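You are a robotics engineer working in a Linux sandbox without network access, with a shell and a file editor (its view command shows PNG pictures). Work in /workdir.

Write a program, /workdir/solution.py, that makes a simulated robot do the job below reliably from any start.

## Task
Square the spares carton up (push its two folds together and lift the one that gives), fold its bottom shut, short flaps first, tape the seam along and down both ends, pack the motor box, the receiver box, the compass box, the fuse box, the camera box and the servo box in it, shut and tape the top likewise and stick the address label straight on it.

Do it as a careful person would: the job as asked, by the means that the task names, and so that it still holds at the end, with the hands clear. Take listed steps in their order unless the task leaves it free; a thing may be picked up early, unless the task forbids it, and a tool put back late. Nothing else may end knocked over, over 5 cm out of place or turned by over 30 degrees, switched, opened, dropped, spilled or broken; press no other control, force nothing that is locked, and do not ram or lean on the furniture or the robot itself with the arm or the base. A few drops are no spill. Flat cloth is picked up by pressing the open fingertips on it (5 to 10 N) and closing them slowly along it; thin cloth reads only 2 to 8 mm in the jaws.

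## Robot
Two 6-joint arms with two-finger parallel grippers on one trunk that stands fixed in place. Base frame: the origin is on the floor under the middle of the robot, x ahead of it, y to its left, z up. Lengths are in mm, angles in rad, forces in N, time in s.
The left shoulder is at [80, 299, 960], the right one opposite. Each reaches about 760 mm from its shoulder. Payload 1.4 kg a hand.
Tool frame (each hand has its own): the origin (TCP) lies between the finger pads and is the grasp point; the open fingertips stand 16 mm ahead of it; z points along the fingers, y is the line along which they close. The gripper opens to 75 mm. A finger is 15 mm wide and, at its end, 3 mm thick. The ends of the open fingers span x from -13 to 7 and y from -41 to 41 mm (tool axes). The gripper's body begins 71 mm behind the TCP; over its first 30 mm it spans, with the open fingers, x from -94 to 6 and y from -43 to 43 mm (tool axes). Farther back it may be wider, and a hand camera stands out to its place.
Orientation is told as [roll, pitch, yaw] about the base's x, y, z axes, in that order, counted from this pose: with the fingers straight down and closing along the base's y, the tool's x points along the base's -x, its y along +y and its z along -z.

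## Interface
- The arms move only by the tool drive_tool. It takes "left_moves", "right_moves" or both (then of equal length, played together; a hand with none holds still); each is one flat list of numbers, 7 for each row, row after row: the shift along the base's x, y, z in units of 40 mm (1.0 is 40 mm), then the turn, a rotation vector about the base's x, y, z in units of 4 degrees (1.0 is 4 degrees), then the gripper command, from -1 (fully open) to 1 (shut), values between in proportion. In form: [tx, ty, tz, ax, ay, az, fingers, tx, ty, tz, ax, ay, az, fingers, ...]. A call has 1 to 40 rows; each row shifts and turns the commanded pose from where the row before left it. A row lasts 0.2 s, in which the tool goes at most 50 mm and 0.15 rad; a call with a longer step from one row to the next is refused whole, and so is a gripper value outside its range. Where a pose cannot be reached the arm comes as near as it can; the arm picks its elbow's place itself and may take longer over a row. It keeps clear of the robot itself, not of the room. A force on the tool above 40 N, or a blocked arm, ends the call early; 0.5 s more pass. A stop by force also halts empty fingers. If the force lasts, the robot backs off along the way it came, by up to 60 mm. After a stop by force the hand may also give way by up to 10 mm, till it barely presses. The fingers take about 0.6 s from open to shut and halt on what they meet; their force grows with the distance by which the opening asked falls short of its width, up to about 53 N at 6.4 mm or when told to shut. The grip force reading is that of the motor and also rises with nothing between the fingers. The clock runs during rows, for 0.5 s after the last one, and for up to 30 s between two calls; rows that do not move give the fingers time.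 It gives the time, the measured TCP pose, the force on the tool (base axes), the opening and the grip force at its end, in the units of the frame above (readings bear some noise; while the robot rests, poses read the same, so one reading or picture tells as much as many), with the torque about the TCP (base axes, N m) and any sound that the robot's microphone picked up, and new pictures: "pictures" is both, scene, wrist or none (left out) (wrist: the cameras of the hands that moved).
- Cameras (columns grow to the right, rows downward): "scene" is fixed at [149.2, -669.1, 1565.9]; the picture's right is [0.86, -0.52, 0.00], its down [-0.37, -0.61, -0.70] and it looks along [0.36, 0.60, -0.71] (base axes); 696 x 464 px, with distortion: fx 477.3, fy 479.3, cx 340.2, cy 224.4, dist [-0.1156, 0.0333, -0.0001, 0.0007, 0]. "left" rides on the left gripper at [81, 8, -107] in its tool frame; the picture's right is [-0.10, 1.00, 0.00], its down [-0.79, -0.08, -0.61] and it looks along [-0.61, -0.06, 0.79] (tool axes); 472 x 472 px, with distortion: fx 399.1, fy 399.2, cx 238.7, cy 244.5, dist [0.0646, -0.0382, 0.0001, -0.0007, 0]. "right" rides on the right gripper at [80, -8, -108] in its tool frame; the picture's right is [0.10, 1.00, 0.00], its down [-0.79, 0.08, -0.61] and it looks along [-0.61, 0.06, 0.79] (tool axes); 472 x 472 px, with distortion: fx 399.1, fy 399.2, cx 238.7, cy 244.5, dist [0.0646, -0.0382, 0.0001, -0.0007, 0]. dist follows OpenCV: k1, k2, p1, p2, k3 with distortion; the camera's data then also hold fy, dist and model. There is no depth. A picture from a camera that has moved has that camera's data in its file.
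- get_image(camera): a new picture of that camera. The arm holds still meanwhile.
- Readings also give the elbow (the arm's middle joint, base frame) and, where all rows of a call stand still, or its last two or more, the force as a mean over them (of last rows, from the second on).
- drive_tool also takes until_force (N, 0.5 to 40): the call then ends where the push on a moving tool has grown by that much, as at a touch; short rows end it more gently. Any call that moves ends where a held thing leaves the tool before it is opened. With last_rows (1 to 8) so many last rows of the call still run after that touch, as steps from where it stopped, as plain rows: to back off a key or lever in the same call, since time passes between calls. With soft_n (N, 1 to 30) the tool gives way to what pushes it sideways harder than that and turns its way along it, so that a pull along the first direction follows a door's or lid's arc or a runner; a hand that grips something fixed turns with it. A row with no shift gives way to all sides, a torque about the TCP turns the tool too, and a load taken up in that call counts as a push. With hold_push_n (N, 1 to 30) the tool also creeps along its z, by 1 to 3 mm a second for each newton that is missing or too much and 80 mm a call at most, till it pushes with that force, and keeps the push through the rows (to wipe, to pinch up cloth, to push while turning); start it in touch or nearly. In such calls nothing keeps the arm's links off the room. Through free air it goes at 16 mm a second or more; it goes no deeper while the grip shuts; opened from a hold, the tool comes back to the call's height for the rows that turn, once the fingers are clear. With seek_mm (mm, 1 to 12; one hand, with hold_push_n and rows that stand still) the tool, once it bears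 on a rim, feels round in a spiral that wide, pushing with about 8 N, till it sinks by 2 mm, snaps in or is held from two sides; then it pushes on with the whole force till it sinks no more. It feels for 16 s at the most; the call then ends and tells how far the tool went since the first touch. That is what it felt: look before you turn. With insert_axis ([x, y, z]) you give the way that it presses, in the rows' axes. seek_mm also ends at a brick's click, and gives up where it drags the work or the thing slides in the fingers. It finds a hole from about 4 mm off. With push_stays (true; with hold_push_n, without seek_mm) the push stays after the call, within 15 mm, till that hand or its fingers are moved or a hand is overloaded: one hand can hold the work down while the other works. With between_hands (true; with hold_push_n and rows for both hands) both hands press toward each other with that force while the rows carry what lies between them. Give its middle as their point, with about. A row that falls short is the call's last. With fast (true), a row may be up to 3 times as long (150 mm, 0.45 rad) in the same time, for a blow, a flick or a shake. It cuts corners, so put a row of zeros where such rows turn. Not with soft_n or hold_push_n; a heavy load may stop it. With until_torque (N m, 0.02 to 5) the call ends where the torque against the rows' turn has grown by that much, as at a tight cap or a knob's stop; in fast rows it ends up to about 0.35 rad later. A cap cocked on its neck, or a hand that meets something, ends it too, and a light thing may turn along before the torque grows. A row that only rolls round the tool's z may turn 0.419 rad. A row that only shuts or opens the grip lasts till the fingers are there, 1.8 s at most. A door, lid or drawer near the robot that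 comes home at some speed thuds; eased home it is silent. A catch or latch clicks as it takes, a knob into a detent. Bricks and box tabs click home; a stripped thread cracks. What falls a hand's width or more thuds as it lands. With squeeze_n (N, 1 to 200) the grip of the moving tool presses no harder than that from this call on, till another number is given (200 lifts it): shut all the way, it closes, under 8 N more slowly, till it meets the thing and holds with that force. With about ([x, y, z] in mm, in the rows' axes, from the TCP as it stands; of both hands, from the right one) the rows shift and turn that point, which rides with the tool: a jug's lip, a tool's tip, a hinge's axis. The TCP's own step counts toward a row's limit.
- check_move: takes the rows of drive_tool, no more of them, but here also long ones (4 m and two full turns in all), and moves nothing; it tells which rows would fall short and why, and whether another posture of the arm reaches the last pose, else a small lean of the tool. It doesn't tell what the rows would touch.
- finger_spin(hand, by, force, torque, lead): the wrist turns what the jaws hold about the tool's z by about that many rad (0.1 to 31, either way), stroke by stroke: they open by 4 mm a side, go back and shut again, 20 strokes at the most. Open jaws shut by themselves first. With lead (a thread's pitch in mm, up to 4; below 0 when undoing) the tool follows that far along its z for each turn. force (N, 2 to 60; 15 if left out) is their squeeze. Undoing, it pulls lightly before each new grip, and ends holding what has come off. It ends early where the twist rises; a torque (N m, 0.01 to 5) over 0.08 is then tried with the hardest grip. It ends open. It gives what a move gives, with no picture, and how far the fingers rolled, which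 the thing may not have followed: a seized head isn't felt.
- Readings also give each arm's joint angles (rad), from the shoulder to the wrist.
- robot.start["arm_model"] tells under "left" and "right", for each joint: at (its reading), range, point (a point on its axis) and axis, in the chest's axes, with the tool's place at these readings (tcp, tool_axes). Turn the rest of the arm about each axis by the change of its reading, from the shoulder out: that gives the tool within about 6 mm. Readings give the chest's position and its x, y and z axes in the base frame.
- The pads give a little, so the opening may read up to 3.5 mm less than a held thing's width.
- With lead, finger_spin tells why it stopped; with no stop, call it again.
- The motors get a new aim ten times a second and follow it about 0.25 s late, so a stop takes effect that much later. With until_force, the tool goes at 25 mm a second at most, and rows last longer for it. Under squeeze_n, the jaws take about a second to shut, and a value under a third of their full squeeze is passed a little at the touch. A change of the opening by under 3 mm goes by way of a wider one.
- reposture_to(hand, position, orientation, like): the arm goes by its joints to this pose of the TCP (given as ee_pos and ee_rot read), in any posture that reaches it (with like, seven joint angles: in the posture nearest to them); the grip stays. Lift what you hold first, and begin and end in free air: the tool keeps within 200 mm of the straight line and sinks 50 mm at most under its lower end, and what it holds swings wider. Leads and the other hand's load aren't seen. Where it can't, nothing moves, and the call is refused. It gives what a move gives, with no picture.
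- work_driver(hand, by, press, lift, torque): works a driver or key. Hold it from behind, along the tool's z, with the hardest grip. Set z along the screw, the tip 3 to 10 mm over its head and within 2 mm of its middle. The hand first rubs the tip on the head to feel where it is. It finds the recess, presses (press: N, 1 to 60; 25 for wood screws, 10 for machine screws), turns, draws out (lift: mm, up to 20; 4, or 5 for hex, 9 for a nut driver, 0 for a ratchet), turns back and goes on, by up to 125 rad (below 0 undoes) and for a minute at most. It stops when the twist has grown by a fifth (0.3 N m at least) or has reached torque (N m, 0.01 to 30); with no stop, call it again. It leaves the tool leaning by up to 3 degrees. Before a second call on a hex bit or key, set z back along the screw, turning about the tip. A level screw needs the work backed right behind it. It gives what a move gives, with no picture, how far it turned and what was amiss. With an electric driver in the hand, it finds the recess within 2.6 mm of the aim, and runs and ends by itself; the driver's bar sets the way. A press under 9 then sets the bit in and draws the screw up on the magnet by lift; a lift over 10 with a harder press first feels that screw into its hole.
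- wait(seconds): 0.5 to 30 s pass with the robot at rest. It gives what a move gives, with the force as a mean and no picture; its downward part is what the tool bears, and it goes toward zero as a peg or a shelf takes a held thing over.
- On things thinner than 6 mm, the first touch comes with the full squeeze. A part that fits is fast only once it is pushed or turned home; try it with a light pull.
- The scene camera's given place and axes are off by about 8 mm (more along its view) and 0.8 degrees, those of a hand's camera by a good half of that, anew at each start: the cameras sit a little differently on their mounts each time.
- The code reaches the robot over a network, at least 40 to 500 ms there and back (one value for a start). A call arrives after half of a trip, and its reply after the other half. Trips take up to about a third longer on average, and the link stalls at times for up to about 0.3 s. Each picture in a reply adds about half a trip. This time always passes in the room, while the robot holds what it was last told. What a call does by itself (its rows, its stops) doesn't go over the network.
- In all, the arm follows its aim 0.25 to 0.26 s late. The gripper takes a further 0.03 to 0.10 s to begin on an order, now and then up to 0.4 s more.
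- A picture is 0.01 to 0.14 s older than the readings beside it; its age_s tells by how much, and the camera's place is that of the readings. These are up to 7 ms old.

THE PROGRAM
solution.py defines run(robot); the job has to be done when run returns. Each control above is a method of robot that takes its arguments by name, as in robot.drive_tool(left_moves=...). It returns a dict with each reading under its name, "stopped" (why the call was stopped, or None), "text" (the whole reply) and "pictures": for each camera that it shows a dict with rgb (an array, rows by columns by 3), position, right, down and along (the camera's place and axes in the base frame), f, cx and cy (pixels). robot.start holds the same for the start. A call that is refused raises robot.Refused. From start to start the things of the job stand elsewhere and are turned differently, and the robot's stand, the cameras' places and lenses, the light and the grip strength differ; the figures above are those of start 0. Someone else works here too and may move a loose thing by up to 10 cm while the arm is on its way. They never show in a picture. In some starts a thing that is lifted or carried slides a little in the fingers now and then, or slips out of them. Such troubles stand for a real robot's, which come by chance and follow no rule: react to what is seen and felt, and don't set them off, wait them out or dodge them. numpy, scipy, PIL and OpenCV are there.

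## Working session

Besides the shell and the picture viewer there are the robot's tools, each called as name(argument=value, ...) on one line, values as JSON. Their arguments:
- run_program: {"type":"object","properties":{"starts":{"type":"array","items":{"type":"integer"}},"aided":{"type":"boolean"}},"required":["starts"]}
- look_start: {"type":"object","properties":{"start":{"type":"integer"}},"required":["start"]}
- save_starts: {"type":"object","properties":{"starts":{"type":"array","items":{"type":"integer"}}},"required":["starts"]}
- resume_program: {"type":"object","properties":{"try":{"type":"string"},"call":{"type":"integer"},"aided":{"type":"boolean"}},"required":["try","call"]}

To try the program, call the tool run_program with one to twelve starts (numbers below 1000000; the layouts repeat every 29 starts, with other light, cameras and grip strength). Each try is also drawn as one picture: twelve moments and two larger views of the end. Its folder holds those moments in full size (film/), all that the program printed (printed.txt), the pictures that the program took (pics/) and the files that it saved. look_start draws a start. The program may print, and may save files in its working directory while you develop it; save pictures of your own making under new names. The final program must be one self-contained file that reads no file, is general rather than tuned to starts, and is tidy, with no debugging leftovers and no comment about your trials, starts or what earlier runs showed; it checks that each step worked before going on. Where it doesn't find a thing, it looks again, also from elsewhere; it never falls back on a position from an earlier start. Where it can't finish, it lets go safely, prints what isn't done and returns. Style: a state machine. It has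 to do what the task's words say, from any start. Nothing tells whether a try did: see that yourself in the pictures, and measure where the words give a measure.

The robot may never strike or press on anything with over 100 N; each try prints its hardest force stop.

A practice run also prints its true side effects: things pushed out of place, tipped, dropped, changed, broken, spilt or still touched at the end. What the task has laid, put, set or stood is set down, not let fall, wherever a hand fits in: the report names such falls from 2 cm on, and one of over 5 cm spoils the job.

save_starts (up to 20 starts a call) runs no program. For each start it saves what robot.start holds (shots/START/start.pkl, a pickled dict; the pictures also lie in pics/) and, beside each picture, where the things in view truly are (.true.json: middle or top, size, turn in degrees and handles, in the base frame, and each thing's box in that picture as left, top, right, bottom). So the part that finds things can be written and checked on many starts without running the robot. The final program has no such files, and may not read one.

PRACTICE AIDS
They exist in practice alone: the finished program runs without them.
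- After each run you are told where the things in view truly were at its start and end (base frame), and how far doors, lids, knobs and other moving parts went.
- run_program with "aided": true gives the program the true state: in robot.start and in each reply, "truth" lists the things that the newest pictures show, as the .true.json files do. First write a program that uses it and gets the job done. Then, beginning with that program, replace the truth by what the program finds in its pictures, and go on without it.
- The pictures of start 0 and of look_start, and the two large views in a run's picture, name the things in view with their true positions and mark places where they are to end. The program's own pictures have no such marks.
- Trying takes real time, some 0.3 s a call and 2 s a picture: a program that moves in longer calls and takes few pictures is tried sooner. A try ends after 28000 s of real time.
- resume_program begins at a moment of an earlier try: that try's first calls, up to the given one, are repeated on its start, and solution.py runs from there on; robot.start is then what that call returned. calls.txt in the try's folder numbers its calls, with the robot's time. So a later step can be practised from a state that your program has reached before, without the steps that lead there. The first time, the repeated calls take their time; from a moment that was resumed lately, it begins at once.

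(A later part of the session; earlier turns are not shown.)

```bash
cd /workdir; cat src/b_things.py; cat src/d_bench.py
```

```text
from a_core import *  # build: skip


# ---------------------------------------------------------------- the things

WALLS = ('front', 'right', 'back', 'left')
FLAPS = [(wall, end) for end in (-1, 1) for wall in WALLS]
FLAP, CARD = 80.0, 3.0
BOXES = {'motor': ((46, 46, 38), 'orange'), 'receiver': ((58, 38, 24), 'purple'), 'compass': ((50, 50, 28), 'yellow'),
         'fuse': ((56, 36, 26), 'red'), 'camera': ((56, 44, 36), 'blue'), 'servo': ((60, 48, 28), 'green')}
SHAPES = {name: [block((0, 0, size[2] / 2), size, tint)] for name, (size, tint) in BOXES.items()}
SHAPES['gun'] = [block((-229, 33, 1), (130, 22, 32.5), 'red', (6, 6, 6)), block((-104, 59, 25.5), (71, 71, 1), 'red', (35.5, 35.5, 0)),
                 block((-104, 59, 0), (106, 106, 50), 'tape', (53, 53, 0)), block((0, 0, 0), (24.6, 24.6, 48), 'tape', (12.3, 12.3, 0)),
                 Block(vec(-34, 39, 0), about(2, rad(27.5)), vec(0.2, 50, 24), 'tape'), block((2, 20, 0), (16, 18, 44)), block((0, 0, 26), (24, 24, 2))]
SHAPES['label'] = [block((0, 0, 0), (114, 76, 0.2), 'white')]
SHAPES['feeder'] = [block((30, 0, -38), (110, 118, 74), 'dark'), *SHAPES['label']]
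SHEET_UP = swing(Z, X, 29)
SHAPES['sheet'] = [Block(150 * SHEET_UP + 40 * np.cross(Y, SHEET_UP), frame(SHEET_UP, X), vec(48, 220, 160))]
SHEET_PROBES = {tint: np.array([left * Y + up * SHEET_UP for left, up in spots]) for tint, spots in {
    'ink': [(143, 222), (43, 230), (-55, 230), (-153, 230), (146, 138), (48, 140), (-50, 132), (125, 45), (80, 45), (-70, 62), (-125, 62)],
    'paper': [(97, 228), (-8, 228), (-102, 228), (60, 187), (-120, 140), (-170, 140), (175, 50), (25, 50), (-20, 50), (-175, 50), (60, 95)]}.items()}
SHAPES['unknown'] = [block((500, 0, 30), (1000, 1800, 100)), block((770, 0, 160), (400, 660, 400))]
BALLS = {name: [(*corner * (vec(*size) / 2 - 9) + size[2] / 2 * Z, 12) for corner in CUBE] for name, (size, _) in BOXES.items()}
BALLS['gun'] = [*((x, y, z, r) for x, y, r in [(0, 0, 14), (-11, 16, 12), (-45, 20, 18)] for z in (-14, 14)),
                *((*vec(-104, 59, 0) + 28 * heading(a), 32) for a in range(0, 360, 60)), *((x, 33, 0, 19) for x in range(-170, -290, -22))]
BALLS['label'] = [(x, y, 0, 22) for x in (-10, 38) for y in (-20, 20)]


@dataclass
class Thing:
    """Something rigid: its name, the place of its origin and its axes as columns."""
    name: str
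    place: np.ndarray
    axes: np.ndarray

    @cached_property
    def blocks(self):
        return [replace(b, middle=self.at(*b.middle), axes=self.axes @ b.axes) for b in SHAPES[self.name]]

    def at(self, *local):
        return self.place + self.axes @ vec(*local)

    def varied(self, change):
        """The thing, shifted along its own axes and turned about them (in degrees)."""
        return replace(self, place=self.at(*change[:3]), axes=self.axes @ turn(rad(change[3:6])))

    @property
    def middle(self):
        return self.at(-141, 50, 0) if self.name == 'gun' else self.blocks[0].middle if self.name in BOXES else self.place

    def likes(self):
        """The thing in each of the ways to name its sides that cannot be told apart."""
        if self.name not in BOXES:
            return [self]
        period = 90 if np.ptp(BOXES[self.name][0][:2]) == 0 else 180
        ends = [self] if self.axes[2, 2] > 0.5 else [self, self.slid(self.middle, 180)]
        return [end.varied(vec(0, 0, 0, 0, 0, degrees)) for end in ends for degrees in range(0, 360, period)]

    def lies(self):
        """The thing on the table, on each of the faces on which it may have come to rest."""
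        if self.name not in BOXES:
            return [self]
        return [replace(self, axes=axes).slid(self.middle, 0).lifted(0) for axes in (np.eye(3), about(0, rad(90)), about(1, rad(90)))]

    def lifted(self, height):
        """The thing with its lowest corner so high over the table."""
        return replace(self, place=self.place + (TABLE + height - min(b.corners()[:, 2].min() for b in self.blocks)) * Z)

    def balls(self):
        balls = np.array(BALLS[self.name])
        return self.place + balls[:, :3] @ self.axes.T, balls[:, 3]

    def slid(self, middle, degrees):
        """The thing with its middle at another place of the same height, turned about the vertical."""
        spin = turn(Z * rad(degrees))
        return replace(self, place=vec(*middle[:2], self.middle[2]) + spin @ (self.place - self.middle), axes=spin @ self.axes)


@dataclass
class Carton(Thing):
    """Its origin is its middle; its axes run along the front wall, from bottom to top and from front to back."""
    shear: float = 90.0
    flaps: np.ndarray = field(default_factory=lambda: np.zeros(8))

    @property
    def seam(self):
        return bearing(-self.axes[:, 0])

    @property
    def lying(self):
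        return self.axes[2, 2] > 0.5

    def rolled(self, degrees):
        return replace(self, axes=self.axes @ about(0, -rad(degrees)))

    def lid(self):
        """Of the standing carton: the middle of its upper end, and the ways along its seam and across it."""
        return self.place + 50.5 * Z, heading(self.seam), heading(self.seam - 90)

    def folded(self, long=None, short=None):
        flaps = self.flaps.copy()
        for first, angle in [(4, long), (5, short)]:
            flaps[first::2] = flaps[first::2] if angle is None else angle
        return replace(self, flaps=flaps)

    def wall(self, name):
        """Middle of a wall's inner face, its outward normal, its half length and its half height."""
        u, _, w = self.axes.T
        side, normal = swing(u, w, self.shear), swing(u, w, self.shear - 90)
        shift, out = {'front': (-80 * side, -w), 'back': (80 * side, w), 'left': (-110 * u, -normal), 'right': (110 * u, normal)}[name]
        return (self.place + shift, out, *((110, 50.5) if name in ('front', 'back') else (80, 47)))

    @cached_property
    def blocks(self):
        """The four walls, the four bottom flaps and the four top flaps."""
        up, found = self.axes[:, 1], {}
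        for name in WALLS:
            middle, out, length, height = self.wall(name)
            middle, along = middle + out * CARD / 2, np.cross(up, out)
            found[name] = Block(middle, np.array([along, up, out]).T, vec(length, height, CARD / 2), 'card')
            for end in (-1, 1):
                reach, face = (swing(up * end, -out, self.flaps[FLAPS.index((name, end))] + more) for more in (0, 90))
                found[name, end] = Block(middle + up * end * height + reach * FLAP / 2, np.array([along, reach, face]).T,
                                         vec(length - 3, FLAP / 2, CARD / 2), 'card')
        return [found[key] for key in (*WALLS, *FLAPS)]

    def varied(self, change):
        """As any thing, and sheared and with its flaps turned; lying, it keeps its front wall at the same height."""
        shear, moved = self.shear + change[6], super().varied(change)
        rise = 80 * (sin(rad(shear)) - sin(rad(self.shear))) * self.axes[2, 2] * Z
        return replace(moved, place=moved.place + rise, shear=shear, flaps=self.flaps + change[7:])


def standing(place, seam, lower):
    """The carton upright, its seam along a bearing, on its open (0) or shut (90) lower flaps, with the upper ones open."""
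    height = TABLE + (131 if lower == 0 else 54)
    axes = np.column_stack([-heading(seam), Z, heading(seam + 90)])
    return Carton('carton', vec(*place[:2], height), axes, 90.0, np.repeat([float(lower), 0.0], 4))


@dataclass
class Grip:
    """How a hand holds a thing: the tool's place and axes in the thing's frame, and the width between the jaws."""
    place: np.ndarray
    axes: np.ndarray
    width: float

    @staticmethod
    def of(thing, aim, width):
        return Grip((aim.place - thing.place) @ thing.axes, thing.axes.T @ aim.axes, width)

    def on(self, thing, opening=0.0, force=(0, 0, 0)):
        """The hand's aim for a pose of the thing; its spot is the thing's origin."""
        return Aim.at(thing.place, thing.axes @ self.axes, opening, force, -self.place @ self.axes)

    def squared(self):
        """The grip once the jaws have turned the thing square to them."""
        spin = turn(-Z * rad(wrap(bearing(self.axes[:, 1]), 90)))
        return replace(self, place=spin @ self.place, axes=spin @ self.axes)

    def thing(self, name, aim):
        axes = aim.axes @ self.axes.T
        return Thing(name, aim.place - axes @ self.place, axes)

    def load(self, name):
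        weight, middle = (4.6, vec(-122, 42, 0)) if name == 'gun' else (0.6 * (name in BOXES), 15 * Z)
        balls = [(*(vec(*ball[:3]) - self.place) @ self.axes, ball[3]) for ball in BALLS[name]]
        return Load(weight, (middle - self.place) @ self.axes, balls)
from c_sight import *  # build: skip


# ---------------------------------------------------------------- finding, taking and setting down

SURVEY = [(210, 470, 940, -20, 50, -60), (200, 440, 910, -50, 50, -30), (490, 250, 1020, -70, 60, 40), (430, 70, 940, 0, 80, 20),
          (280, 100, 880, -50, 60, -30), (340, 200, 910, 50, 50, 30), (220, 510, 970, -40, 70, -20)]
ON_TABLE = vec(30, 30, 0, 0, 0, 20)
SQUEEZE = {'left': 16, 'right': 200}
CARRY_HEIGHT = {'left': 45, 'right': 130}
FLAT_HEIGHT, FLAT_SHEAR = TABLE + 6.1, 2.2
HAUNTS = [(Thing('sheet', vec(720, 30, TABLE), np.eye(3)), (160, 280), 15),
          (Carton('carton', vec(450, 80, FLAT_HEIGHT), turn(-Z * np.pi / 2), FLAT_SHEAR), (250, 250), 180),
          (Thing('gun', vec(600, -330, TABLE + 29), np.eye(3)), (220, 220), 50),
          (Thing('feeder', vec(500, -450, TABLE + 75), np.eye(3)), (250, 200), 50),
          *((Thing(name, vec(490, 290, TABLE), np.eye(3)), (300, 330), 180) for name in BOXES)]


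def mirrored(side, x, y, z, course, dip, roll):
    """An open hand's aim, given as for the left hand."""
    return Aim.at(vec(x, y * SIDE[side], z), pointing(course * SIDE[side], dip, roll * SIDE[side]), 75)


def doubt_of(thing):
    """How far a thing on the table may be from a guess, in each of its ways to vary."""
    if thing.name != 'carton':
        vertical = abs(thing.axes[2]) > 0.7
        return np.r_[30 * ~vertical, 20.0 * vertical]
    if thing.shear < 5:
        return np.r_[ON_TABLE, [0.3] * 9]
    if thing.lying:
        return np.r_[ON_TABLE, 15, [2] * 8]
    return np.r_[30, 0.5, 30, 0, 20, 0, 8, [2] * 4, np.where(thing.flaps[4:] > 75, 3, 12)]


@dataclass
class Hold:
    """A thing in a hand: how it lay before, and how it is gripped."""
    lay: Thing
    grip: Grip


class Bench(Mover):
    """Keeps track of where the things are, looks for them and moves them about."""

    def __init__(self, robot):
        super().__init__(robot)
        self.sight = Sight()
        self.things = {'unknown': Thing('unknown', TABLE * Z, np.eye(3))}
        self.held = {}
        self.guesses = []
        self.casts = {camera: [] for camera in DOUBTS}
        self.surveyed = [View(camera, picture, self.arms, self.casts[camera]) for camera, picture in robot.start['pictures'].items()]

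    def obstacles(self, *but):
        return [*TRUNK, *(b for name, thing in self.things.items() if name not in but for b in thing.blocks)]

    def overhangs(self):
        """The room under the carton's upper flaps, out of which a hand cannot rise."""
        carton = self.things['carton']
        return [replace(b, middle=b.middle - drop * Z) for b in carton.blocks[8:] for drop in (35, 70) if not carton.lying]

    def rest(self, *sides):
        self.travel(**{side: mirrored(side, 290, 400, 990, -15, 62, 0) for side in sides if side not in self.held})

    def view(self, camera):
        view = View(camera, self.robot.get_image(camera=camera)['pictures'][camera], self.arms, self.casts[camera])
        view.settle(self.sight.errors)
        return view

    def gaze(self, side, target, distance, dips=(35, 65), afresh=False):
        """A picture from the nearest pose (or, afresh, from any) in which a hand's camera has the target in free view."""
        arm, blocks = self.arms[side], self.obstacles()
        point = MOUNTS[side][0] + distance * swing(Z, -X, 23)
        aims = [Aim.at(target, pointing(bearing(target - arm.chain.foot) + course, dip, roll) @ about(1, rad(23)), 75, point=point)
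                for course, dip, roll in self.random.uniform((-90, dips[0], -90), (90, dips[1], 90), (700, 3))]
        eyes = np.array([aim.place + aim.axes @ MOUNTS[side][0] for aim in aims])
        hidden = sum(b.hides(target, eyes) for thing in self.things.values() if norm(thing.middle - target) > 60 for b in thing.blocks)
        effort = self.random.uniform(0, 5, len(aims)) if afresh else self.effort(side, aims)
        self.travel(**{side: aims[np.argmax(np.minimum(self.slack(side, aims, blocks), 25) - 20 * (hidden > 0) - effort)]})
        return self.view(side)

    def effort(self, side, aims):
        """Roughly the seconds that it takes to get to each aim."""
        arm = self.arms[side]
        q = arm.chain.posture(np.array([aim.place for aim in aims]), np.array([aim.axes for aim in aims]))[0]
        return 1.5 * norm(q - arm.joints, axis=1)

    def look_round(self, askew):
        """Takes pictures of the whole table with both hands."""
        self.travel(right=mirrored('right', *SURVEY[-1]))
        for side in SIDE:
            for pose in SURVEY:
                self.travel(**{side: self.arms[side].eased(mirrored(side, *pose + vec(0, 0, 0, askew, 0, 0)))})
                self.surveyed.append(self.view(side))
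        self.surveyed.append(self.view('scene'))

    def search(self, views, reaches):
        """Looks for every thing all over its part of the table; gives those that show well."""
        found = {}
        for thing, span, degrees in HAUNTS:
            shun = [b for other in found.values() for b in other.blocks]
            for askew in (0, 25, -25):
                guess = self.sight.seek(thing, views, span, degrees, shun)
                if thing.name == 'sheet':
                    support = max(self.sight.showing(guess, view) for view in views)
                else:
                    finding, = self.sight.fit(views, [(guess.slid(guess.middle, askew), doubt_of(guess))], found.values(), reaches)
                    guess, support = finding.thing, finding.support
                if support > 0.5:
                    found[thing.name] = guess
                    break
        return found

    def take_stock(self):
        """Finds the things in the survey's pictures, and from them the errors of the arms and the cameras."""
        views, sight = self.surveyed, Sight()
        self.sight = sight
        by_camera = {camera: [view for view in views if view.camera == camera] for camera in DOUBTS}
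        for side in SIDE:
            sight.find_tips(side, by_camera[side])
        for view in views:
            view.settle(sight.errors)
        known = [thing for thing in self.search(by_camera['scene'], (5, 3, 3)).values() if thing.name != 'sheet']
        if not known:
            raise Trouble('nothing shows in the scene camera')
        for side in SIDE:
            sight.align(side, by_camera[side], known)
        sight.fit(views, [(thing, doubt_of(thing)) for thing in known], reaches=(16, 12, 8, 5), calibrate=True)
        found = self.search(views, (16, 12, 8, 5, 3))
        missing = [thing.name for thing, *_ in HAUNTS if thing.name not in found]
        if missing:
            raise Trouble('not found: ' + ', '.join(missing))
        carton = found['carton']
        found['carton'] = max([carton, carton.slid(carton.place, 180)], key=lambda guess: slit_contrast(guess, views))
        findings = sight.fit(views, [(thing, doubt_of(thing)) for thing in found.values()], reaches=(8, 5, 3, 3), calibrate=True)
        self.things, self.surveyed = {finding.thing.name: finding.thing for finding in findings}, []
        for side, arm in self.arms.items():
            arm.chain = true_chain(side, sight.errors[side])
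            arm.aim = arm.aim_of(arm.wanted, arm.aim.opening)

    def locate(self, views, guesses, spans=(0, 40, 130), enough=0.7):
        """The best fit to the views at or near one of the guesses at a thing, or None; it is kept as the thing's place."""
        others = [thing for name, thing in self.things.items() if name != guesses[0].name]

        def fitted(start, *reaches):
            return self.sight.fit(views, [(start, doubt_of(start))], others, (*reaches, 8, 5, 3, 3))[0]

        for span in spans:
            best = max(fitted(self.sight.seek(guess, views, (span, span), span / 2) if span else guess, 24, 16, 12) for guess in guesses)
            for x, y, degrees in self.random.normal(size=(6, 3)) * (4, 4, 1.5):
                if 0.5 < best.support < 0.96:
                    best = max(best, fitted(best.thing.slid(best.thing.middle + (x, y, 0), degrees)))
            if best.support > enough and best.count > 12 and best.doubt[:3].max() < 4:
                self.things[best.thing.name] = best.thing
                return best.thing

    def find(self, side, name, views=()):
        """Looks for a thing in the given pictures, and then from other places."""
        known = self.things[name]
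        found = views and self.locate(views, [known], (0, 40))
        views = []
        for distance, dips in [(280, (35, 65)), (240, (35, 65)), (330, (60, 85)), (380, (35, 65))]:
            if not found:
                views = [self.gaze(side, known.middle, distance, dips, afresh=bool(views)), *views[:1]]
                found = self.locate([*views, self.view('scene')], known.lies(), (180, 300) if name in BOXES else (0, 130, 250))
        if not found:
            raise Trouble(f'the {name} is not to be seen')
        return found

    def expect(self, carton, *others):
        """Notes how the carton should come out of a step, and how else it might."""
        self.things['carton'], self.guesses = carton, [carton, *others]

    def find_carton(self):
        """Measures the carton with all three cameras, unless nothing has happened to it since it was last measured."""
        views = []
        for enough, spans in [(0.86, (0, 40)), (0.75, (0, 40, 130)), (0.7, (0, 40, 130, 250))]:
            if self.guesses:
                views = [*views[-3:], *(self.gaze(side, self.guesses[0].place, 340, afresh=bool(views)) for side in SIDE), self.view('scene')]
                if self.locate(views, self.guesses, spans, enough):
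                    self.guesses = []
        if self.guesses:
            raise Trouble('the carton does not look as it should')
        return self.things['carton']

    def carton_stays(self):
        """Whether the cameras, from where they are, still see the carton in its place; if not, its new place is kept."""
        known = self.things['carton']
        seen = self.locate([self.view(camera) for camera in DOUBTS], [known], enough=0.62)
        if not seen:
            raise Trouble('the carton does not look as it should')
        if norm((seen.place - known.place)[:2]) < 6 and abs(seen.seam - known.seam) < 2.5:
            self.things['carton'] = known
        return self.things['carton'] is known

    def above(self, side, aim, height):
        return self.arms[side].eased(aim.backed(20).shifted(height * Z))

    def best_grip(self, side, thing, grips, *but):
        """Of grips with their drawbacks, the best one: the room that it has, the thing named to suit it, and the grip."""
        options = [(like, grip, drawback) for like in thing.likes() for grip, drawback in grips]
        aims = [grip.on(like, 75) for like, grip, _ in options]
        slack = self.slack(side, aims, self.obstacles(thing.name, *but) + self.overhangs())
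        best = np.argmax(2 * np.minimum(slack, 7) + np.minimum(slack, 18) / 2 - self.effort(side, aims) - [option[2] for option in options])
        return slack[best], *options[best][:2]

    def pick(self, side, name, grips):
        """Goes over a thing, makes sure that it still lies there, grips it and lifts it."""
        arm = self.arms[side]
        for _ in range(4):
            slack, thing, grip = self.best_grip(side, self.things[name], grips)
            if slack < 1:
                raise Trouble(f'no room to grip the {name}')
            self.travel(**{side: self.above(side, grip.on(thing, 75), 45)})
            self.things[name] = thing
            seen = self.find(side, name, [self.view(side)])
            aim = grip.on(seen, 75)
            over = self.above(side, aim, 45)
            if norm(over.place - arm.aim.place) < 15 and norm(turn_of(over.axes @ arm.aim.axes.T)) < 0.25:
                break
        else:
            raise Trouble(f'the {name} does not stay in its place')
        self.move(speed=90, rest=1, **{side: [self.above(side, aim, 25), aim.toward(over, 0.2), aim.gently()]})
        self.fingers(side, 0, 3, SQUEEZE[side])
        if abs(arm.width - grip.width) > 6:
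            self.fingers(side, min(arm.width + 14, 75))
            self.move(**{side: over.opened(arm.aim.opening)})
            raise Trouble(f'the {name} is not squarely in the jaws')
        self.held[side], arm.load = Hold(self.things.pop(name), grip.squared()), grip.squared().load(name)
        self.move(speed=70, **{side: [arm.eased(arm.aim.shifted(20 * Z), 4), self.above(side, arm.aim, CARRY_HEIGHT[side])]})
        self.regard_hold(side)

    def holds(self, side):
        return abs(self.arms[side].width - self.held[side].grip.width) < 8

    def play(self, rows, **options):
        super().play(rows, **options)
        for side, hold in self.held.items():
            if not self.holds(side):
                raise Trouble(f'the {hold.lay.name} has slipped out of the jaws')

    def regard_hold(self, side, *cameras):
        """Measures how the held thing sits in the jaws; it may have slid or pivoted. Further cameras take their bearings from the carton."""
        arm, hold = self.arms[side], self.held[side]
        views, across = [self.view(camera) for camera in (side, 'scene', *cameras)], abs(hold.grip.axes[:, 1])
        doubt, findings = np.r_[8 - (7 - arm.load.weight) * across, 0.7 + 4 * across], []
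        marks = {'carton': (self.things['carton'], np.zeros(15))} if cameras else {}
        others = [thing for name, thing in self.things.items() if name not in marks]
        for pivots in [(0, 6, -6), (16, -16), (30, -30, 50, -50)]:
            for pivot in pivots:
                guess = replace(hold.grip, axes=hold.grip.axes @ about(1, rad(pivot))).thing(hold.lay.name, arm.now())
                finding = self.sight.fit(views, [(guess, doubt), *marks.values()], others, (28, 18, 12, 8, 5, 3, 3))[0]
                grip = Grip.of(finding.thing, arm.now(), hold.grip.width)
                findings.append((finding.support - min(norm(turn_of(grip.axes @ hold.grip.axes.T)), 0.2) * 0.8, grip))
            worth, grip = max(findings, key=lambda pair: pair[0])
            if worth > 0.75:
                break
        if worth > 0.62:
            hold.grip, arm.load = grip, grip.load(hold.lay.name)
        return hold.grip

    def put(self, side, goal):
        """Sets the held thing down in the given pose and takes the hand off it."""
        arm = self.arms[side]
        self.travel(**{side: self.above(side, self.held[side].grip.on(goal), CARRY_HEIGHT[side])})
        aim = self.regard_hold(side).on(goal)
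        self.move(speed=70, **{side: [arm.eased(aim.shifted(10 * Z)), arm.eased(aim.shifted(-2 * Z), margin=0.01).gently()]})
        self.things[goal.name] = goal
        self.release(side, 75)
        self.move(**{side: self.above(side, arm.aim, 45)})

    def release(self, side, opening):
        arm = self.arms[side]
        arm.load = Load()
        del self.held[side]
        with suppress(Trouble):
            self.move(rest=1, **{side: arm.aim})
        self.fingers(side, opening, 3)
```

```bash
cd /workdir; sed -n 1,360p src/e_job.py
```

```text
from d_bench import *  # build: skip


# ---------------------------------------------------------------- the job

FLAT_PLACE, WORK_PLACE, LYING_PLACE, PACK_PLACE, LABEL_PLACE = np.array([(435, -15, 0), (440, -25, 0), (460, 30, 0), (440, 45, 0), (435, 40, 0)])
SEAM = 125.0
WATCH = mirrored('right', 280, 290, 960, -55, 42, -10)
WORK_ZONES = [block((435, 0, TABLE), (470, 500, 400)), block((425, 0, TABLE), (230, 590, 400))]
BOX_LINE, BOX_PLACE = 310.0, vec(410, 380, TABLE)
AGAIN_FROM = {'open_carton': 'square_carton', 'fetch_gun': 'retrieve_gun', 'tape_seam': 'retrieve_gun', 'stick_label': 'peel_label'}
# Each box's place in the carton (along the seam, away from the robot, over the floor), where it is gripped and how the hand leans.
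SLOTS = {'compass': (-32, 26, 0, 9, 11, 4), 'servo': (25, 26, 0, -10, 2, 4), 'fuse': (-30, -32, 0, 11, 11, -4),
         'receiver': (28, -32, 0, -12, 2, -4), 'camera': (0, 26, 27, 0, 5, 4), 'motor': (0, -31, 24, 0, 5, -6)}


def table_of(x, xs, rows):
    return [np.interp(x, xs, column) for column in zip(*rows)]


def gun_grip(lean, at, camera):
    return Grip(vec(at, 33, -5), frame(swing(-Z, X, lean), camera), 22)


CARRYING_GRIP, TAPING_GRIP = gun_grip(22, -195, -X), gun_grip(7, -184, X)
GUN_GRIPS = [(CARRYING_GRIP, 0), (TAPING_GRIP, 14), (gun_grip(42, -200, -X), 16), (gun_grip(-20, -195, X), 16)]


def box_grips(name):
    """Grips from above on a box, with their drawbacks; the more the hand leans, the farther it reaches."""
    size, grips = BOXES[name][0], []
    for quarter, lean, skew in product((0, 1), (0, 15, 30, 42, 47, 50, 53, 56), (0, -14, 14)):
        ahead = heading(90 * quarter + skew)
        place = -ahead * np.interp(lean, (0, 42, 53), (0, 7, size[quarter] / 2 - 2)) + max(size[2] - 4 - lean / 10, 22, lean - 37 + size[2] / 2) * Z
        if size[1 - quarter] < 52 or not skew:
            drawback = lean / 15 + max(lean - 42, 0) / 3 + abs(skew) / 3 + size[1 - quarter] / 5
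            grips.append((Grip(place, frame(swing(-Z, ahead, lean), -ahead), size[1 - quarter]), drawback))
    return grips


def slot(carton, name):
    """A box in its place in the carton."""
    along, away, height = SLOTS[name][:3]
    top, seam, far = carton.lid()
    return Thing(name, top + along * seam + away * far + (height - 96) * Z, np.column_stack([seam, -far, Z]))


def packing_grip(name):
    size, (offset, lean, aside) = BOXES[name][0], SLOTS[name][3:]
    return Grip(vec(offset + 3, 0, size[2]), frame(swing(-Z, -X, lean), X), size[1])


def least_roll(carton):
    """The roll from which the left hand can turn the carton by a quarter; at 90 its fingers are side by side."""
    return np.interp(carton.seam, (103, 124), (28, 64 if carton.lying else 50))


def flap_aim(carton, wall, angle, axes, press=0.0, radius=64.0, aside=0.0):
    """The fingertips on the outer face (pressing below zero: the inner face) of a wall's upper flap."""
    middle, out, _, height = carton.wall(wall)
    hinge, face = middle + CARD / 2 * out + height * Z + aside, swing(out, Z, angle) * (-1 if press < 0 else 1)
    return Aim.touching(hinge + radius * swing(Z, -out, angle) + 2 * face, face, axes, abs(press))


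class Job(Bench):
    """The state machine: each state does one step, checks it and names the next state."""

    def __init__(self, robot):
        super().__init__(robot)
        self.mishaps = Trouble, robot.Refused, ValueError, LookupError
        self.visits, self.failures = Counter(), Counter()
        self.end = 'bottom'
        self.packed = []
        self.spread = False
        self.gun_home = self.gun_park = self.front = self.label_skew = None

    def run(self, state='survey'):
        while state:
            try:
                state = self.enter(state)
            except self.mishaps as trouble:
                print(f'{state}: {trouble}')
                state = self.recover(state)

    def enter(self, state):
        self.visits[state, self.end] += 1
        if self.visits[state, self.end] > 24:
            raise Trouble('no headway')
        return getattr(self, state)()

    def recover(self, state):
        """Lets go safely after a step has failed, and names the state from which to try it again, if any."""
        self.failures[state, self.end] += 1
        carton = self.things.get('carton')
        if carton:
            self.guesses = self.guesses or [carton]
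            self.things['carton'] = carton if carton.lying else carton.folded(long=0)
        with suppress(*self.mishaps):
            self.move(**{side: arm.now().opened(arm.aim.opening) for side, arm in self.arms.items()})
        for _ in range(3):
            for step, side in product((self.note_slip, self.back_off, self.put_back, self.rest), reversed(SIDE)):
                with suppress(*self.mishaps):
                    step(side)
            if not self.held:
                break
        if not self.held and self.failures[state, self.end] <= (8 if state in ('clear_boxes', 'pack') else 4):
            return AGAIN_FROM.get(state, state)
        print(f'Not done: {state.replace("_", " ")} (at the {self.end} of the carton) and all that follows it.')

    def note_slip(self, side):
        """What has slipped out of a hand is taken to lie under it."""
        if side in self.held and not self.holds(side):
            arm, hold = self.arms[side], self.held.pop(side)
            lost = hold.grip.thing(hold.lay.name, arm.now())
            arm.load = Load()
            self.things[lost.name] = hold.lay.slid(lost.middle, bearing(lost.axes[:, 0]) - bearing(hold.lay.axes[:, 0]))

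    def back_off(self, side):
        """Draws a hand straight out of wherever it has got to; the tape gun goes far enough to tear its tape."""
        arm = self.arms[side]
        now = replace(arm.now(), opening=arm.aim.opening if side in self.held else max(arm.aim.opening, min(arm.width + 8, 75)))
        rises = (130, 170) if arm.load.weight > 2 else (10, 30, 80, 130, 170)
        aims = [arm.eased(now.backed(back).shifted(rise * Z)) for back, rise in product((0, 20, 50, 90, 130), rises)]
        slack = [self.slack(side, [now.toward(aim, share) for share in np.arange(1, 7) / 6], self.obstacles(), True) for aim in aims]
        worth = [np.minimum(room, 0).mean() + min(room[-1], 70) / 4 - norm(aim.place - now.place) / 30 for room, aim in zip(slack, aims)]
        self.move(speed=80, rest=1, **{side: [now, aims[np.argmax(worth)]]})
        self.home_in(side)

    def put_back(self, side):
        if side in self.held:
            self.put(side, self.held[side].lay)

    # ------------------------------------------------------------ making room

    def survey(self):
        self.look_round((0, 15, -15)[self.failures['survey', self.end] % 3])
        self.take_stock()
        self.gun_home = self.things['gun']
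        self.front = min(b.corners()[:, 0].min() + 25 * (name == 'carton') for name in ('carton', 'gun', *BOXES) for b in self.things[name].blocks)
        return 'park_gun'

    def parking(self):
        """A pose for the tape gun that is out of the way, and in which it can be taken with either grip."""
        gun, blocks = self.gun_home, self.obstacles('gun')
        tried = []
        for x, y, degrees in self.random.uniform((self.front + 40, -520, -130), (600, -300, 130), (2500, 3)):
            goal = gun.slid((x, y), degrees)
            middles, radii = goal.balls()
            room = min(*((b.distance(middles) - radii).min() for b in (*WORK_ZONES, *self.things['feeder'].blocks[:1])),
                       middles[:-3, 0].min() - self.front, middles[:-3, 1].min() + 580)
            if room > 0:
                tried.append((goal, room))
        if not tried:
            raise Trouble('no room for the tape gun')
        slack = [self.slack('right', [grip.on(goal, 75).shifted(rise * Z) for goal, _ in tried], blocks + more) for rise in (0, 30)
                 for grip, more in [(CARRYING_GRIP, []), (TAPING_GRIP, standing(WORK_PLACE, SEAM, 0).blocks[:8])]]
        worth = [min(room / 2, ease, 18) + min(room, 80) / 20 - norm(turn_of(goal.axes @ gun.axes.T)) for (goal, room), ease in zip(tried, np.min(slack, 0))]
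        return tried[np.argmax(worth)][0]

    def bring_gun(self, goal):
        """Lays the tape gun down in a pose, till it is seen to lie so."""
        for _ in range(4):
            if 'right' in self.held:
                self.put('right', goal)
            gun = self.find('right', 'gun', [self.view('right'), self.view('scene')])
            if norm(gun.middle - goal.middle) < 15 and norm(turn_of(gun.axes @ goal.axes.T)) < rad(7):
                return
            grips = [(grip, drawback) for grip, drawback in GUN_GRIPS if not drawback or self.best_grip('right', goal, [(grip, 0)])[0] > 3]
            self.pick('right', 'gun', grips)
        raise Trouble('the tape gun does not stay in its place')

    def park_gun(self):
        self.gun_park = self.parking()
        self.bring_gun(self.gun_park)
        return 'clear_boxes'

    def free_spot(self, name, grip):
        """A pose for the held box that is out of the way, and from which it can be packed."""
        blocks = self.obstacles() + self.overhangs()
        others = np.array([thing.place for thing in self.things.values()])
        spots = self.random.uniform((max(self.front + 40, 280), BOX_LINE + 5, TABLE), (590, 530, TABLE), (1200, 3))
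        room = np.minimum(norm(spots[:, None] - others, axis=-1).min(1) - 78, np.min([b.distance(spots) for b in blocks], 0) - 48)
        goals = [Thing(name, spot, about(2, self.random.uniform(0, 7))) for spot in spots[room > 0]]
        if not goals:
            raise Trouble(f'no room for the {name} box')
        room = np.minimum(room[room > 0], self.slack('left', [grip.on(goal, 75) for goal in goals], blocks))
        blocks += standing(PACK_PLACE, SEAM, 90).blocks
        later = np.max([self.slack('left', [packing_grip(name).on(goal.slid(goal.place, degrees), 75) for goal in goals], blocks)
                        for degrees in (0, 180)], 0)
        edge = [norm(goal.place - BOX_PLACE) for goal in goals]
        return goals[np.argmax(3 * np.minimum(room, 8) + np.minimum(room, 18) / 2 + np.clip(later, 0, 15) + np.divide(edge, 50))]

    def restage(self, name):
        """Moves a box out of the way, to where it is easy to take; or first the neighbour that hems it in."""
        def free(box, *but):
            return self.best_grip('left', self.things[box], box_grips(box), *but)[0] > 2

        if not free(name):
            place = self.find('left', name).middle
            if not free(name, *BOXES):
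                return self.drag(name)
            near = sorted((norm(self.things[other].middle - place), other) for other in BOXES if other in self.things)
            name = next((other for gap, other in near if gap < 190 and free(other)), name)
        self.pick('left', name, box_grips(name))
        self.put('left', self.free_spot(name, self.held['left'].grip))

    def drag(self, name):
        """Draws a box that cannot be gripped where it lies toward the open, with the fingertips on its top."""
        box, blocks = self.things[name], self.obstacles(name)
        top = vec(*box.middle[:2], 2 * box.middle[2] - TABLE)
        course = bearing(top - self.left.chain.foot)
        spots = [top - short * heading(course) for short in range(0, 36, 3)]
        aims = [Aim.touching(spot, Z, pointing(course, dip, roll)) for spot, dip, roll in product(spots, range(60, 15, -3), (0, -95, 95))
                if box.blocks[0].distance(spot - 9 * Z) < -3]
        aim = aims[np.argmax(np.minimum(self.slack('left', aims, blocks), 2))]
        way = max((75 * heading(bearing(BOX_PLACE - top) + aside) for aside in (0, 25, -25, 50, -50)),
                  key=lambda way: min(45, *(b.distance(box.middle + way) for b in blocks)))
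        self.travel(left=aim.shifted(35 * Z + way / 8))
        self.home_in('left')
        self.things[name] = box.slid(box.middle + way / 2, 0)
        self.move(speed=40, left=[aim.shifted(12 * Z), aim, aim.pushing(-3 * Z), aim.shifted(way).pushing(-3 * Z), aim.shifted(way), aim.shifted(way + 50 * Z)])

    def clear_boxes(self):
        in_way = [name for name in BOXES if self.things[name].place[1] < BOX_LINE]
        if not in_way:
            self.expect(self.things['carton'])
            return 'centre_carton'
        self.restage(min(in_way, key=lambda name: norm(self.things[name].place - self.left.chain.foot)))
        return 'clear_boxes'

    def centre_carton(self):
        """Slides the flat carton under two fingertips till it lies straight between the arms."""
        carton = self.find_carton()
        angle = wrap(-90 - bearing(carton.axes[:, 0]))
        if norm((FLAT_PLACE - carton.place)[:2]) < 20 and abs(angle) < 7:
            return 'open_carton'
        angle = np.clip(angle, -60, 60)
        limit = min(self.things['sheet'].at(0, y, 0)[0] for y in (-210, 210)) - 20
        poses = [carton]
        for share, turned in [(0.5, 0), (1, 0.2), (1, 0.4), (1, 0.6), (1, 0.8), (1, 1)]:
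            pose = carton.slid(carton.place + share * (FLAT_PLACE - carton.place), turned * angle)
            poses.append(pose.slid(pose.place - X * max(0, *(b.corners()[:, 0].max() - limit for b in pose.blocks)), 0))
        ways = {}
        for side, arm in self.arms.items():
            local = (100 * SIDE[side] * heading(90 - angle / 2) + np.clip(390 - carton.place[0], 0, 60) * heading(-angle / 2) + 4 * Z) @ carton.axes
            spots = [pose.at(*local) for pose in poses]
            aims = [arm.eased(Aim.touching(spot, Z, pointing(bearing(spot - arm.chain.foot), 62)), margin=0.25) for spot in spots]
            pulls = [2 * (b - a) / max(norm(b - a), 8) for a, b in zip(spots[:1] + spots, spots)]
            ways[side] = [aims[0].shifted(10 * Z), aims[0].pushing(-Z).gently(), *(aim.pushing(pull - 4.5 * Z) for aim, pull in zip(aims, pulls)), aims[-1], aims[-1].shifted(40 * Z)]
        self.travel(**{side: way[0].shifted(30 * Z) for side, way in ways.items()})
        self.expect(poses[-1], poses[3], carton)
        self.move(speed=70, **ways)
        return 'centre_carton'

    # ------------------------------------------------------------ squaring

    def beside_fold(self, along, height, tilt, force=(0, 0, 0), ahead=0.0):
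        """Fingertips by the lying carton, measured from the middle of the wall that it lies on; they point rightward by `tilt`."""
        carton = self.things['carton']
        u, v, _ = carton.axes.T
        spot = vec(*carton.wall('front')[0][:2], TABLE + height) + along * u
        return Aim.at(spot, frame(swing(-Z, u, tilt) + ahead * v, -v), 0, force, vec(0, 0, 16))

    def sheared(self, shear):
        carton = self.things['carton']
        u, _, w = carton.axes.T
        return replace(carton, place=carton.wall('front')[0] + 80 * swing(u, w, shear), shear=shear)

    def open_carton(self):
        """Pushes the two folds together and lifts the left one, which breaks the creases."""
        u = self.things['carton'].axes[:, 0]

        def pinch(angle, press, gap=0.0, height=0.0, rock=0.0):
            along, rise = 110 - 220 * cos(rad(angle)), 220 * sin(rad(angle))
            line, down = unit((270 - along) * u - rise * Z), -2 * Z * (height == 0)
            return (self.beside_fold(along - 2 - gap, rise + height, max(25, 5 + 0.45 * angle) - rock, press * line + down * (angle == 0)),
                    self.beside_fold(273 + gap, height, min(5, 50 - 0.85 * angle), down - press * (line @ u) * u))

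        def follow(speed, *steps):
            self.move(speed=speed, **dict(zip(SIDE, map(list, zip(*(pinch(*step) for step in steps))))))

        self.travel(**dict(zip(SIDE, pinch(0, 0, 18, 20))))
        self.expect(*(self.sheared(shear) for shear in (15, FLAT_SHEAR, 40)))
        follow(25, (0, 0, 14, 1), (0, 0, 14), (0, 0))
        follow(70, (0, 18), (8, 18))
        for more in (0, 3, 5):
            follow(70, (10, 25 + more), (10, 25 + more, 0, 0, 17), (13, 24 + more), (18, 18 + more), (24, 13 + more), (30, 10 + more), (38, 7.5))
            if norm(self.left.reached() - self.right.reached()) < 375:
                break
            follow(70, (25, 5), (12, 10))
        else:
            follow(60, (0, 8), (0, 0))
            raise Trouble('the folds do not give')
        follow(80, (48, 6), (60, 4.5), (75, 3.5), (90, 3), (90, 0), (75, 0), (60, 0), (45, 0), (30, 0), (22, 0), (22, 0, 40, 25))
        return 'square_carton'

    def square_carton(self):
        """Stands the end walls up and folds them well past square, so that they spring back to square."""
        carton = self.find_carton()
        if carton.shear < 7:
            return 'centre_carton'
        if carton.shear > 70:
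            return 'stand_carton'
        u = carton.axes[:, 0]

        def astride(angle, push=0.0, press=0.0, off=0.0):
            """One fingertip on the right wall and one on or over the top, with the fold between them."""
            fold = 110 * X + 3 * Z + 160 * swing(X, Z, angle) + (4 + off) * swing(X, Z, angle / 2)
            tilt = np.interp(angle, (75, 100, 136), (35, 27, 19))
            tip = fold - 23 * swing(X, Z, max(angle, 55)) + 25 * swing(-X, Z, tilt)
            return self.beside_fold(tip[0], tip[2], -tilt, push * swing(u, Z, angle + 90) - press * Z, 0.6).opened(50)

        stop = self.beside_fold(-116, 1, 42, -2 * Z)
        self.travel(left=stop.backed(35).shifted(-8 * u), right=astride(carton.shear, off=55))
        self.expect(*(self.sheared(shear) for shear in (85, 55, 20)))
        self.move(speed=70, left=[stop.shifted(6 * Z - 10 * u), stop.gently()], right=[astride(carton.shear, off=20), astride(carton.shear)])
        self.move(speed=70, right=[astride(angle, *table_of(angle, (75, 104), [(3, 0), (1.5, 9)])) for angle in np.linspace(carton.shear + 5, 104, 9)])
        self.move(left=[stop.shifted(-5 * u), stop.backed(90), self.left.eased(stop.backed(200))])
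        self.move(speed=18, rest=5, right=[astride(112, 0.5, 7.5), astride(120, 0, 6.5), astride(128, 0, 6.5), astride(136, 0, 8)])
        self.move(speed=70, right=[*(astride(angle) for angle in (136, 123, 110)), astride(90, off=10), astride(85, off=60)])
        return 'square_carton'

    # ------------------------------------------------------------ turning the carton

    def clamp(self, side, carton, roll, press, gap=0.0):
        """A hand on an end wall. The right one's shut fingers are a pivot; the left one's open fingers keep the carton square and roll it."""
        out = SIDE[side] * heading(carton.seam)
        spot = carton.place + (113 + gap) * out + max(TABLE + 64 - carton.place[2], 0) / 2 * Z
        if side == 'right':
            course, dip = table_of(carton.seam, (55, 90, 125), [(15, 31), (28, 20), (40, 22)])
            return self.roomy(side, Aim.touching(spot, out, pointing(carton.seam - course, dip, 60), press), carton.blocks)
        aside, leans = swing(heading(carton.seam - 90), -Z, roll), np.arange(12, 50, 2)
        aims = [Aim.at(spot + 8 * sin(rad(lean)) * out, frame(swing(-out, aside, lean), aside), 64, -press * out) for lean in leans]
        room = [self.left.room(aim, carton.blocks).item() for aim in aims]
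        return aims[np.argmax(np.minimum(room, 14) + 2 * np.minimum(room, 6) - abs(leans - 26) / 3)]

    def carry(self, way, outcomes):
        """Takes the carton between the hands through a way of poses, each paired with the left hand's roll."""
        self.travel(**{side: self.clamp(side, *way[0], 0, 20 + abs(way[0][0].shear - 90) / 2) for side in SIDE})
        self.home_in(*SIDE)
        self.expect(*outcomes)
        self.move(speed=50, **{side: [self.clamp(side, *way[0], press) for press in (0, 7.5)] for side in SIDE})
        for steps in (way[1:2], way[2:]):
            if abs(norm(self.left.reached() - self.right.reached()) - 228) > 22:
                raise Trouble('the carton is not between the fingertips')
            self.move(speed=70, rest=1, **{side: [self.clamp(side, *step, 7.5) for step in steps] for side in SIDE})
        self.move(speed=50, **{side: [self.clamp(side, *way[-1], 0, gap) for gap in (0, 22)] for side in SIDE})

    def tumble(self, carton, goal):
        """Lifts the carton, rolls it by a quarter turn away from the robot and sets it down as the goal."""
        roll = least_roll(carton)
        way = [(carton, roll)]
        for share, lift in [(0, 15), (0.25, 17), (0.5, 20), (0.75, 24), (1, 24), (1, -2)]:
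            pose = replace(carton, shear=90.0).slid(carton.place + share * (goal.place - carton.place), share * (goal.seam - carton.seam))
            way.append((pose.rolled(90 * share).lifted(lift), roll + 90 * share))
        self.carry(way, [goal, carton.slid(goal.place, goal.seam - carton.seam), carton])

    def stand_carton(self):
        """Stands the lying carton up: at first on its top flaps, later on its taped bottom."""
        if not self.find_carton().lying:
```

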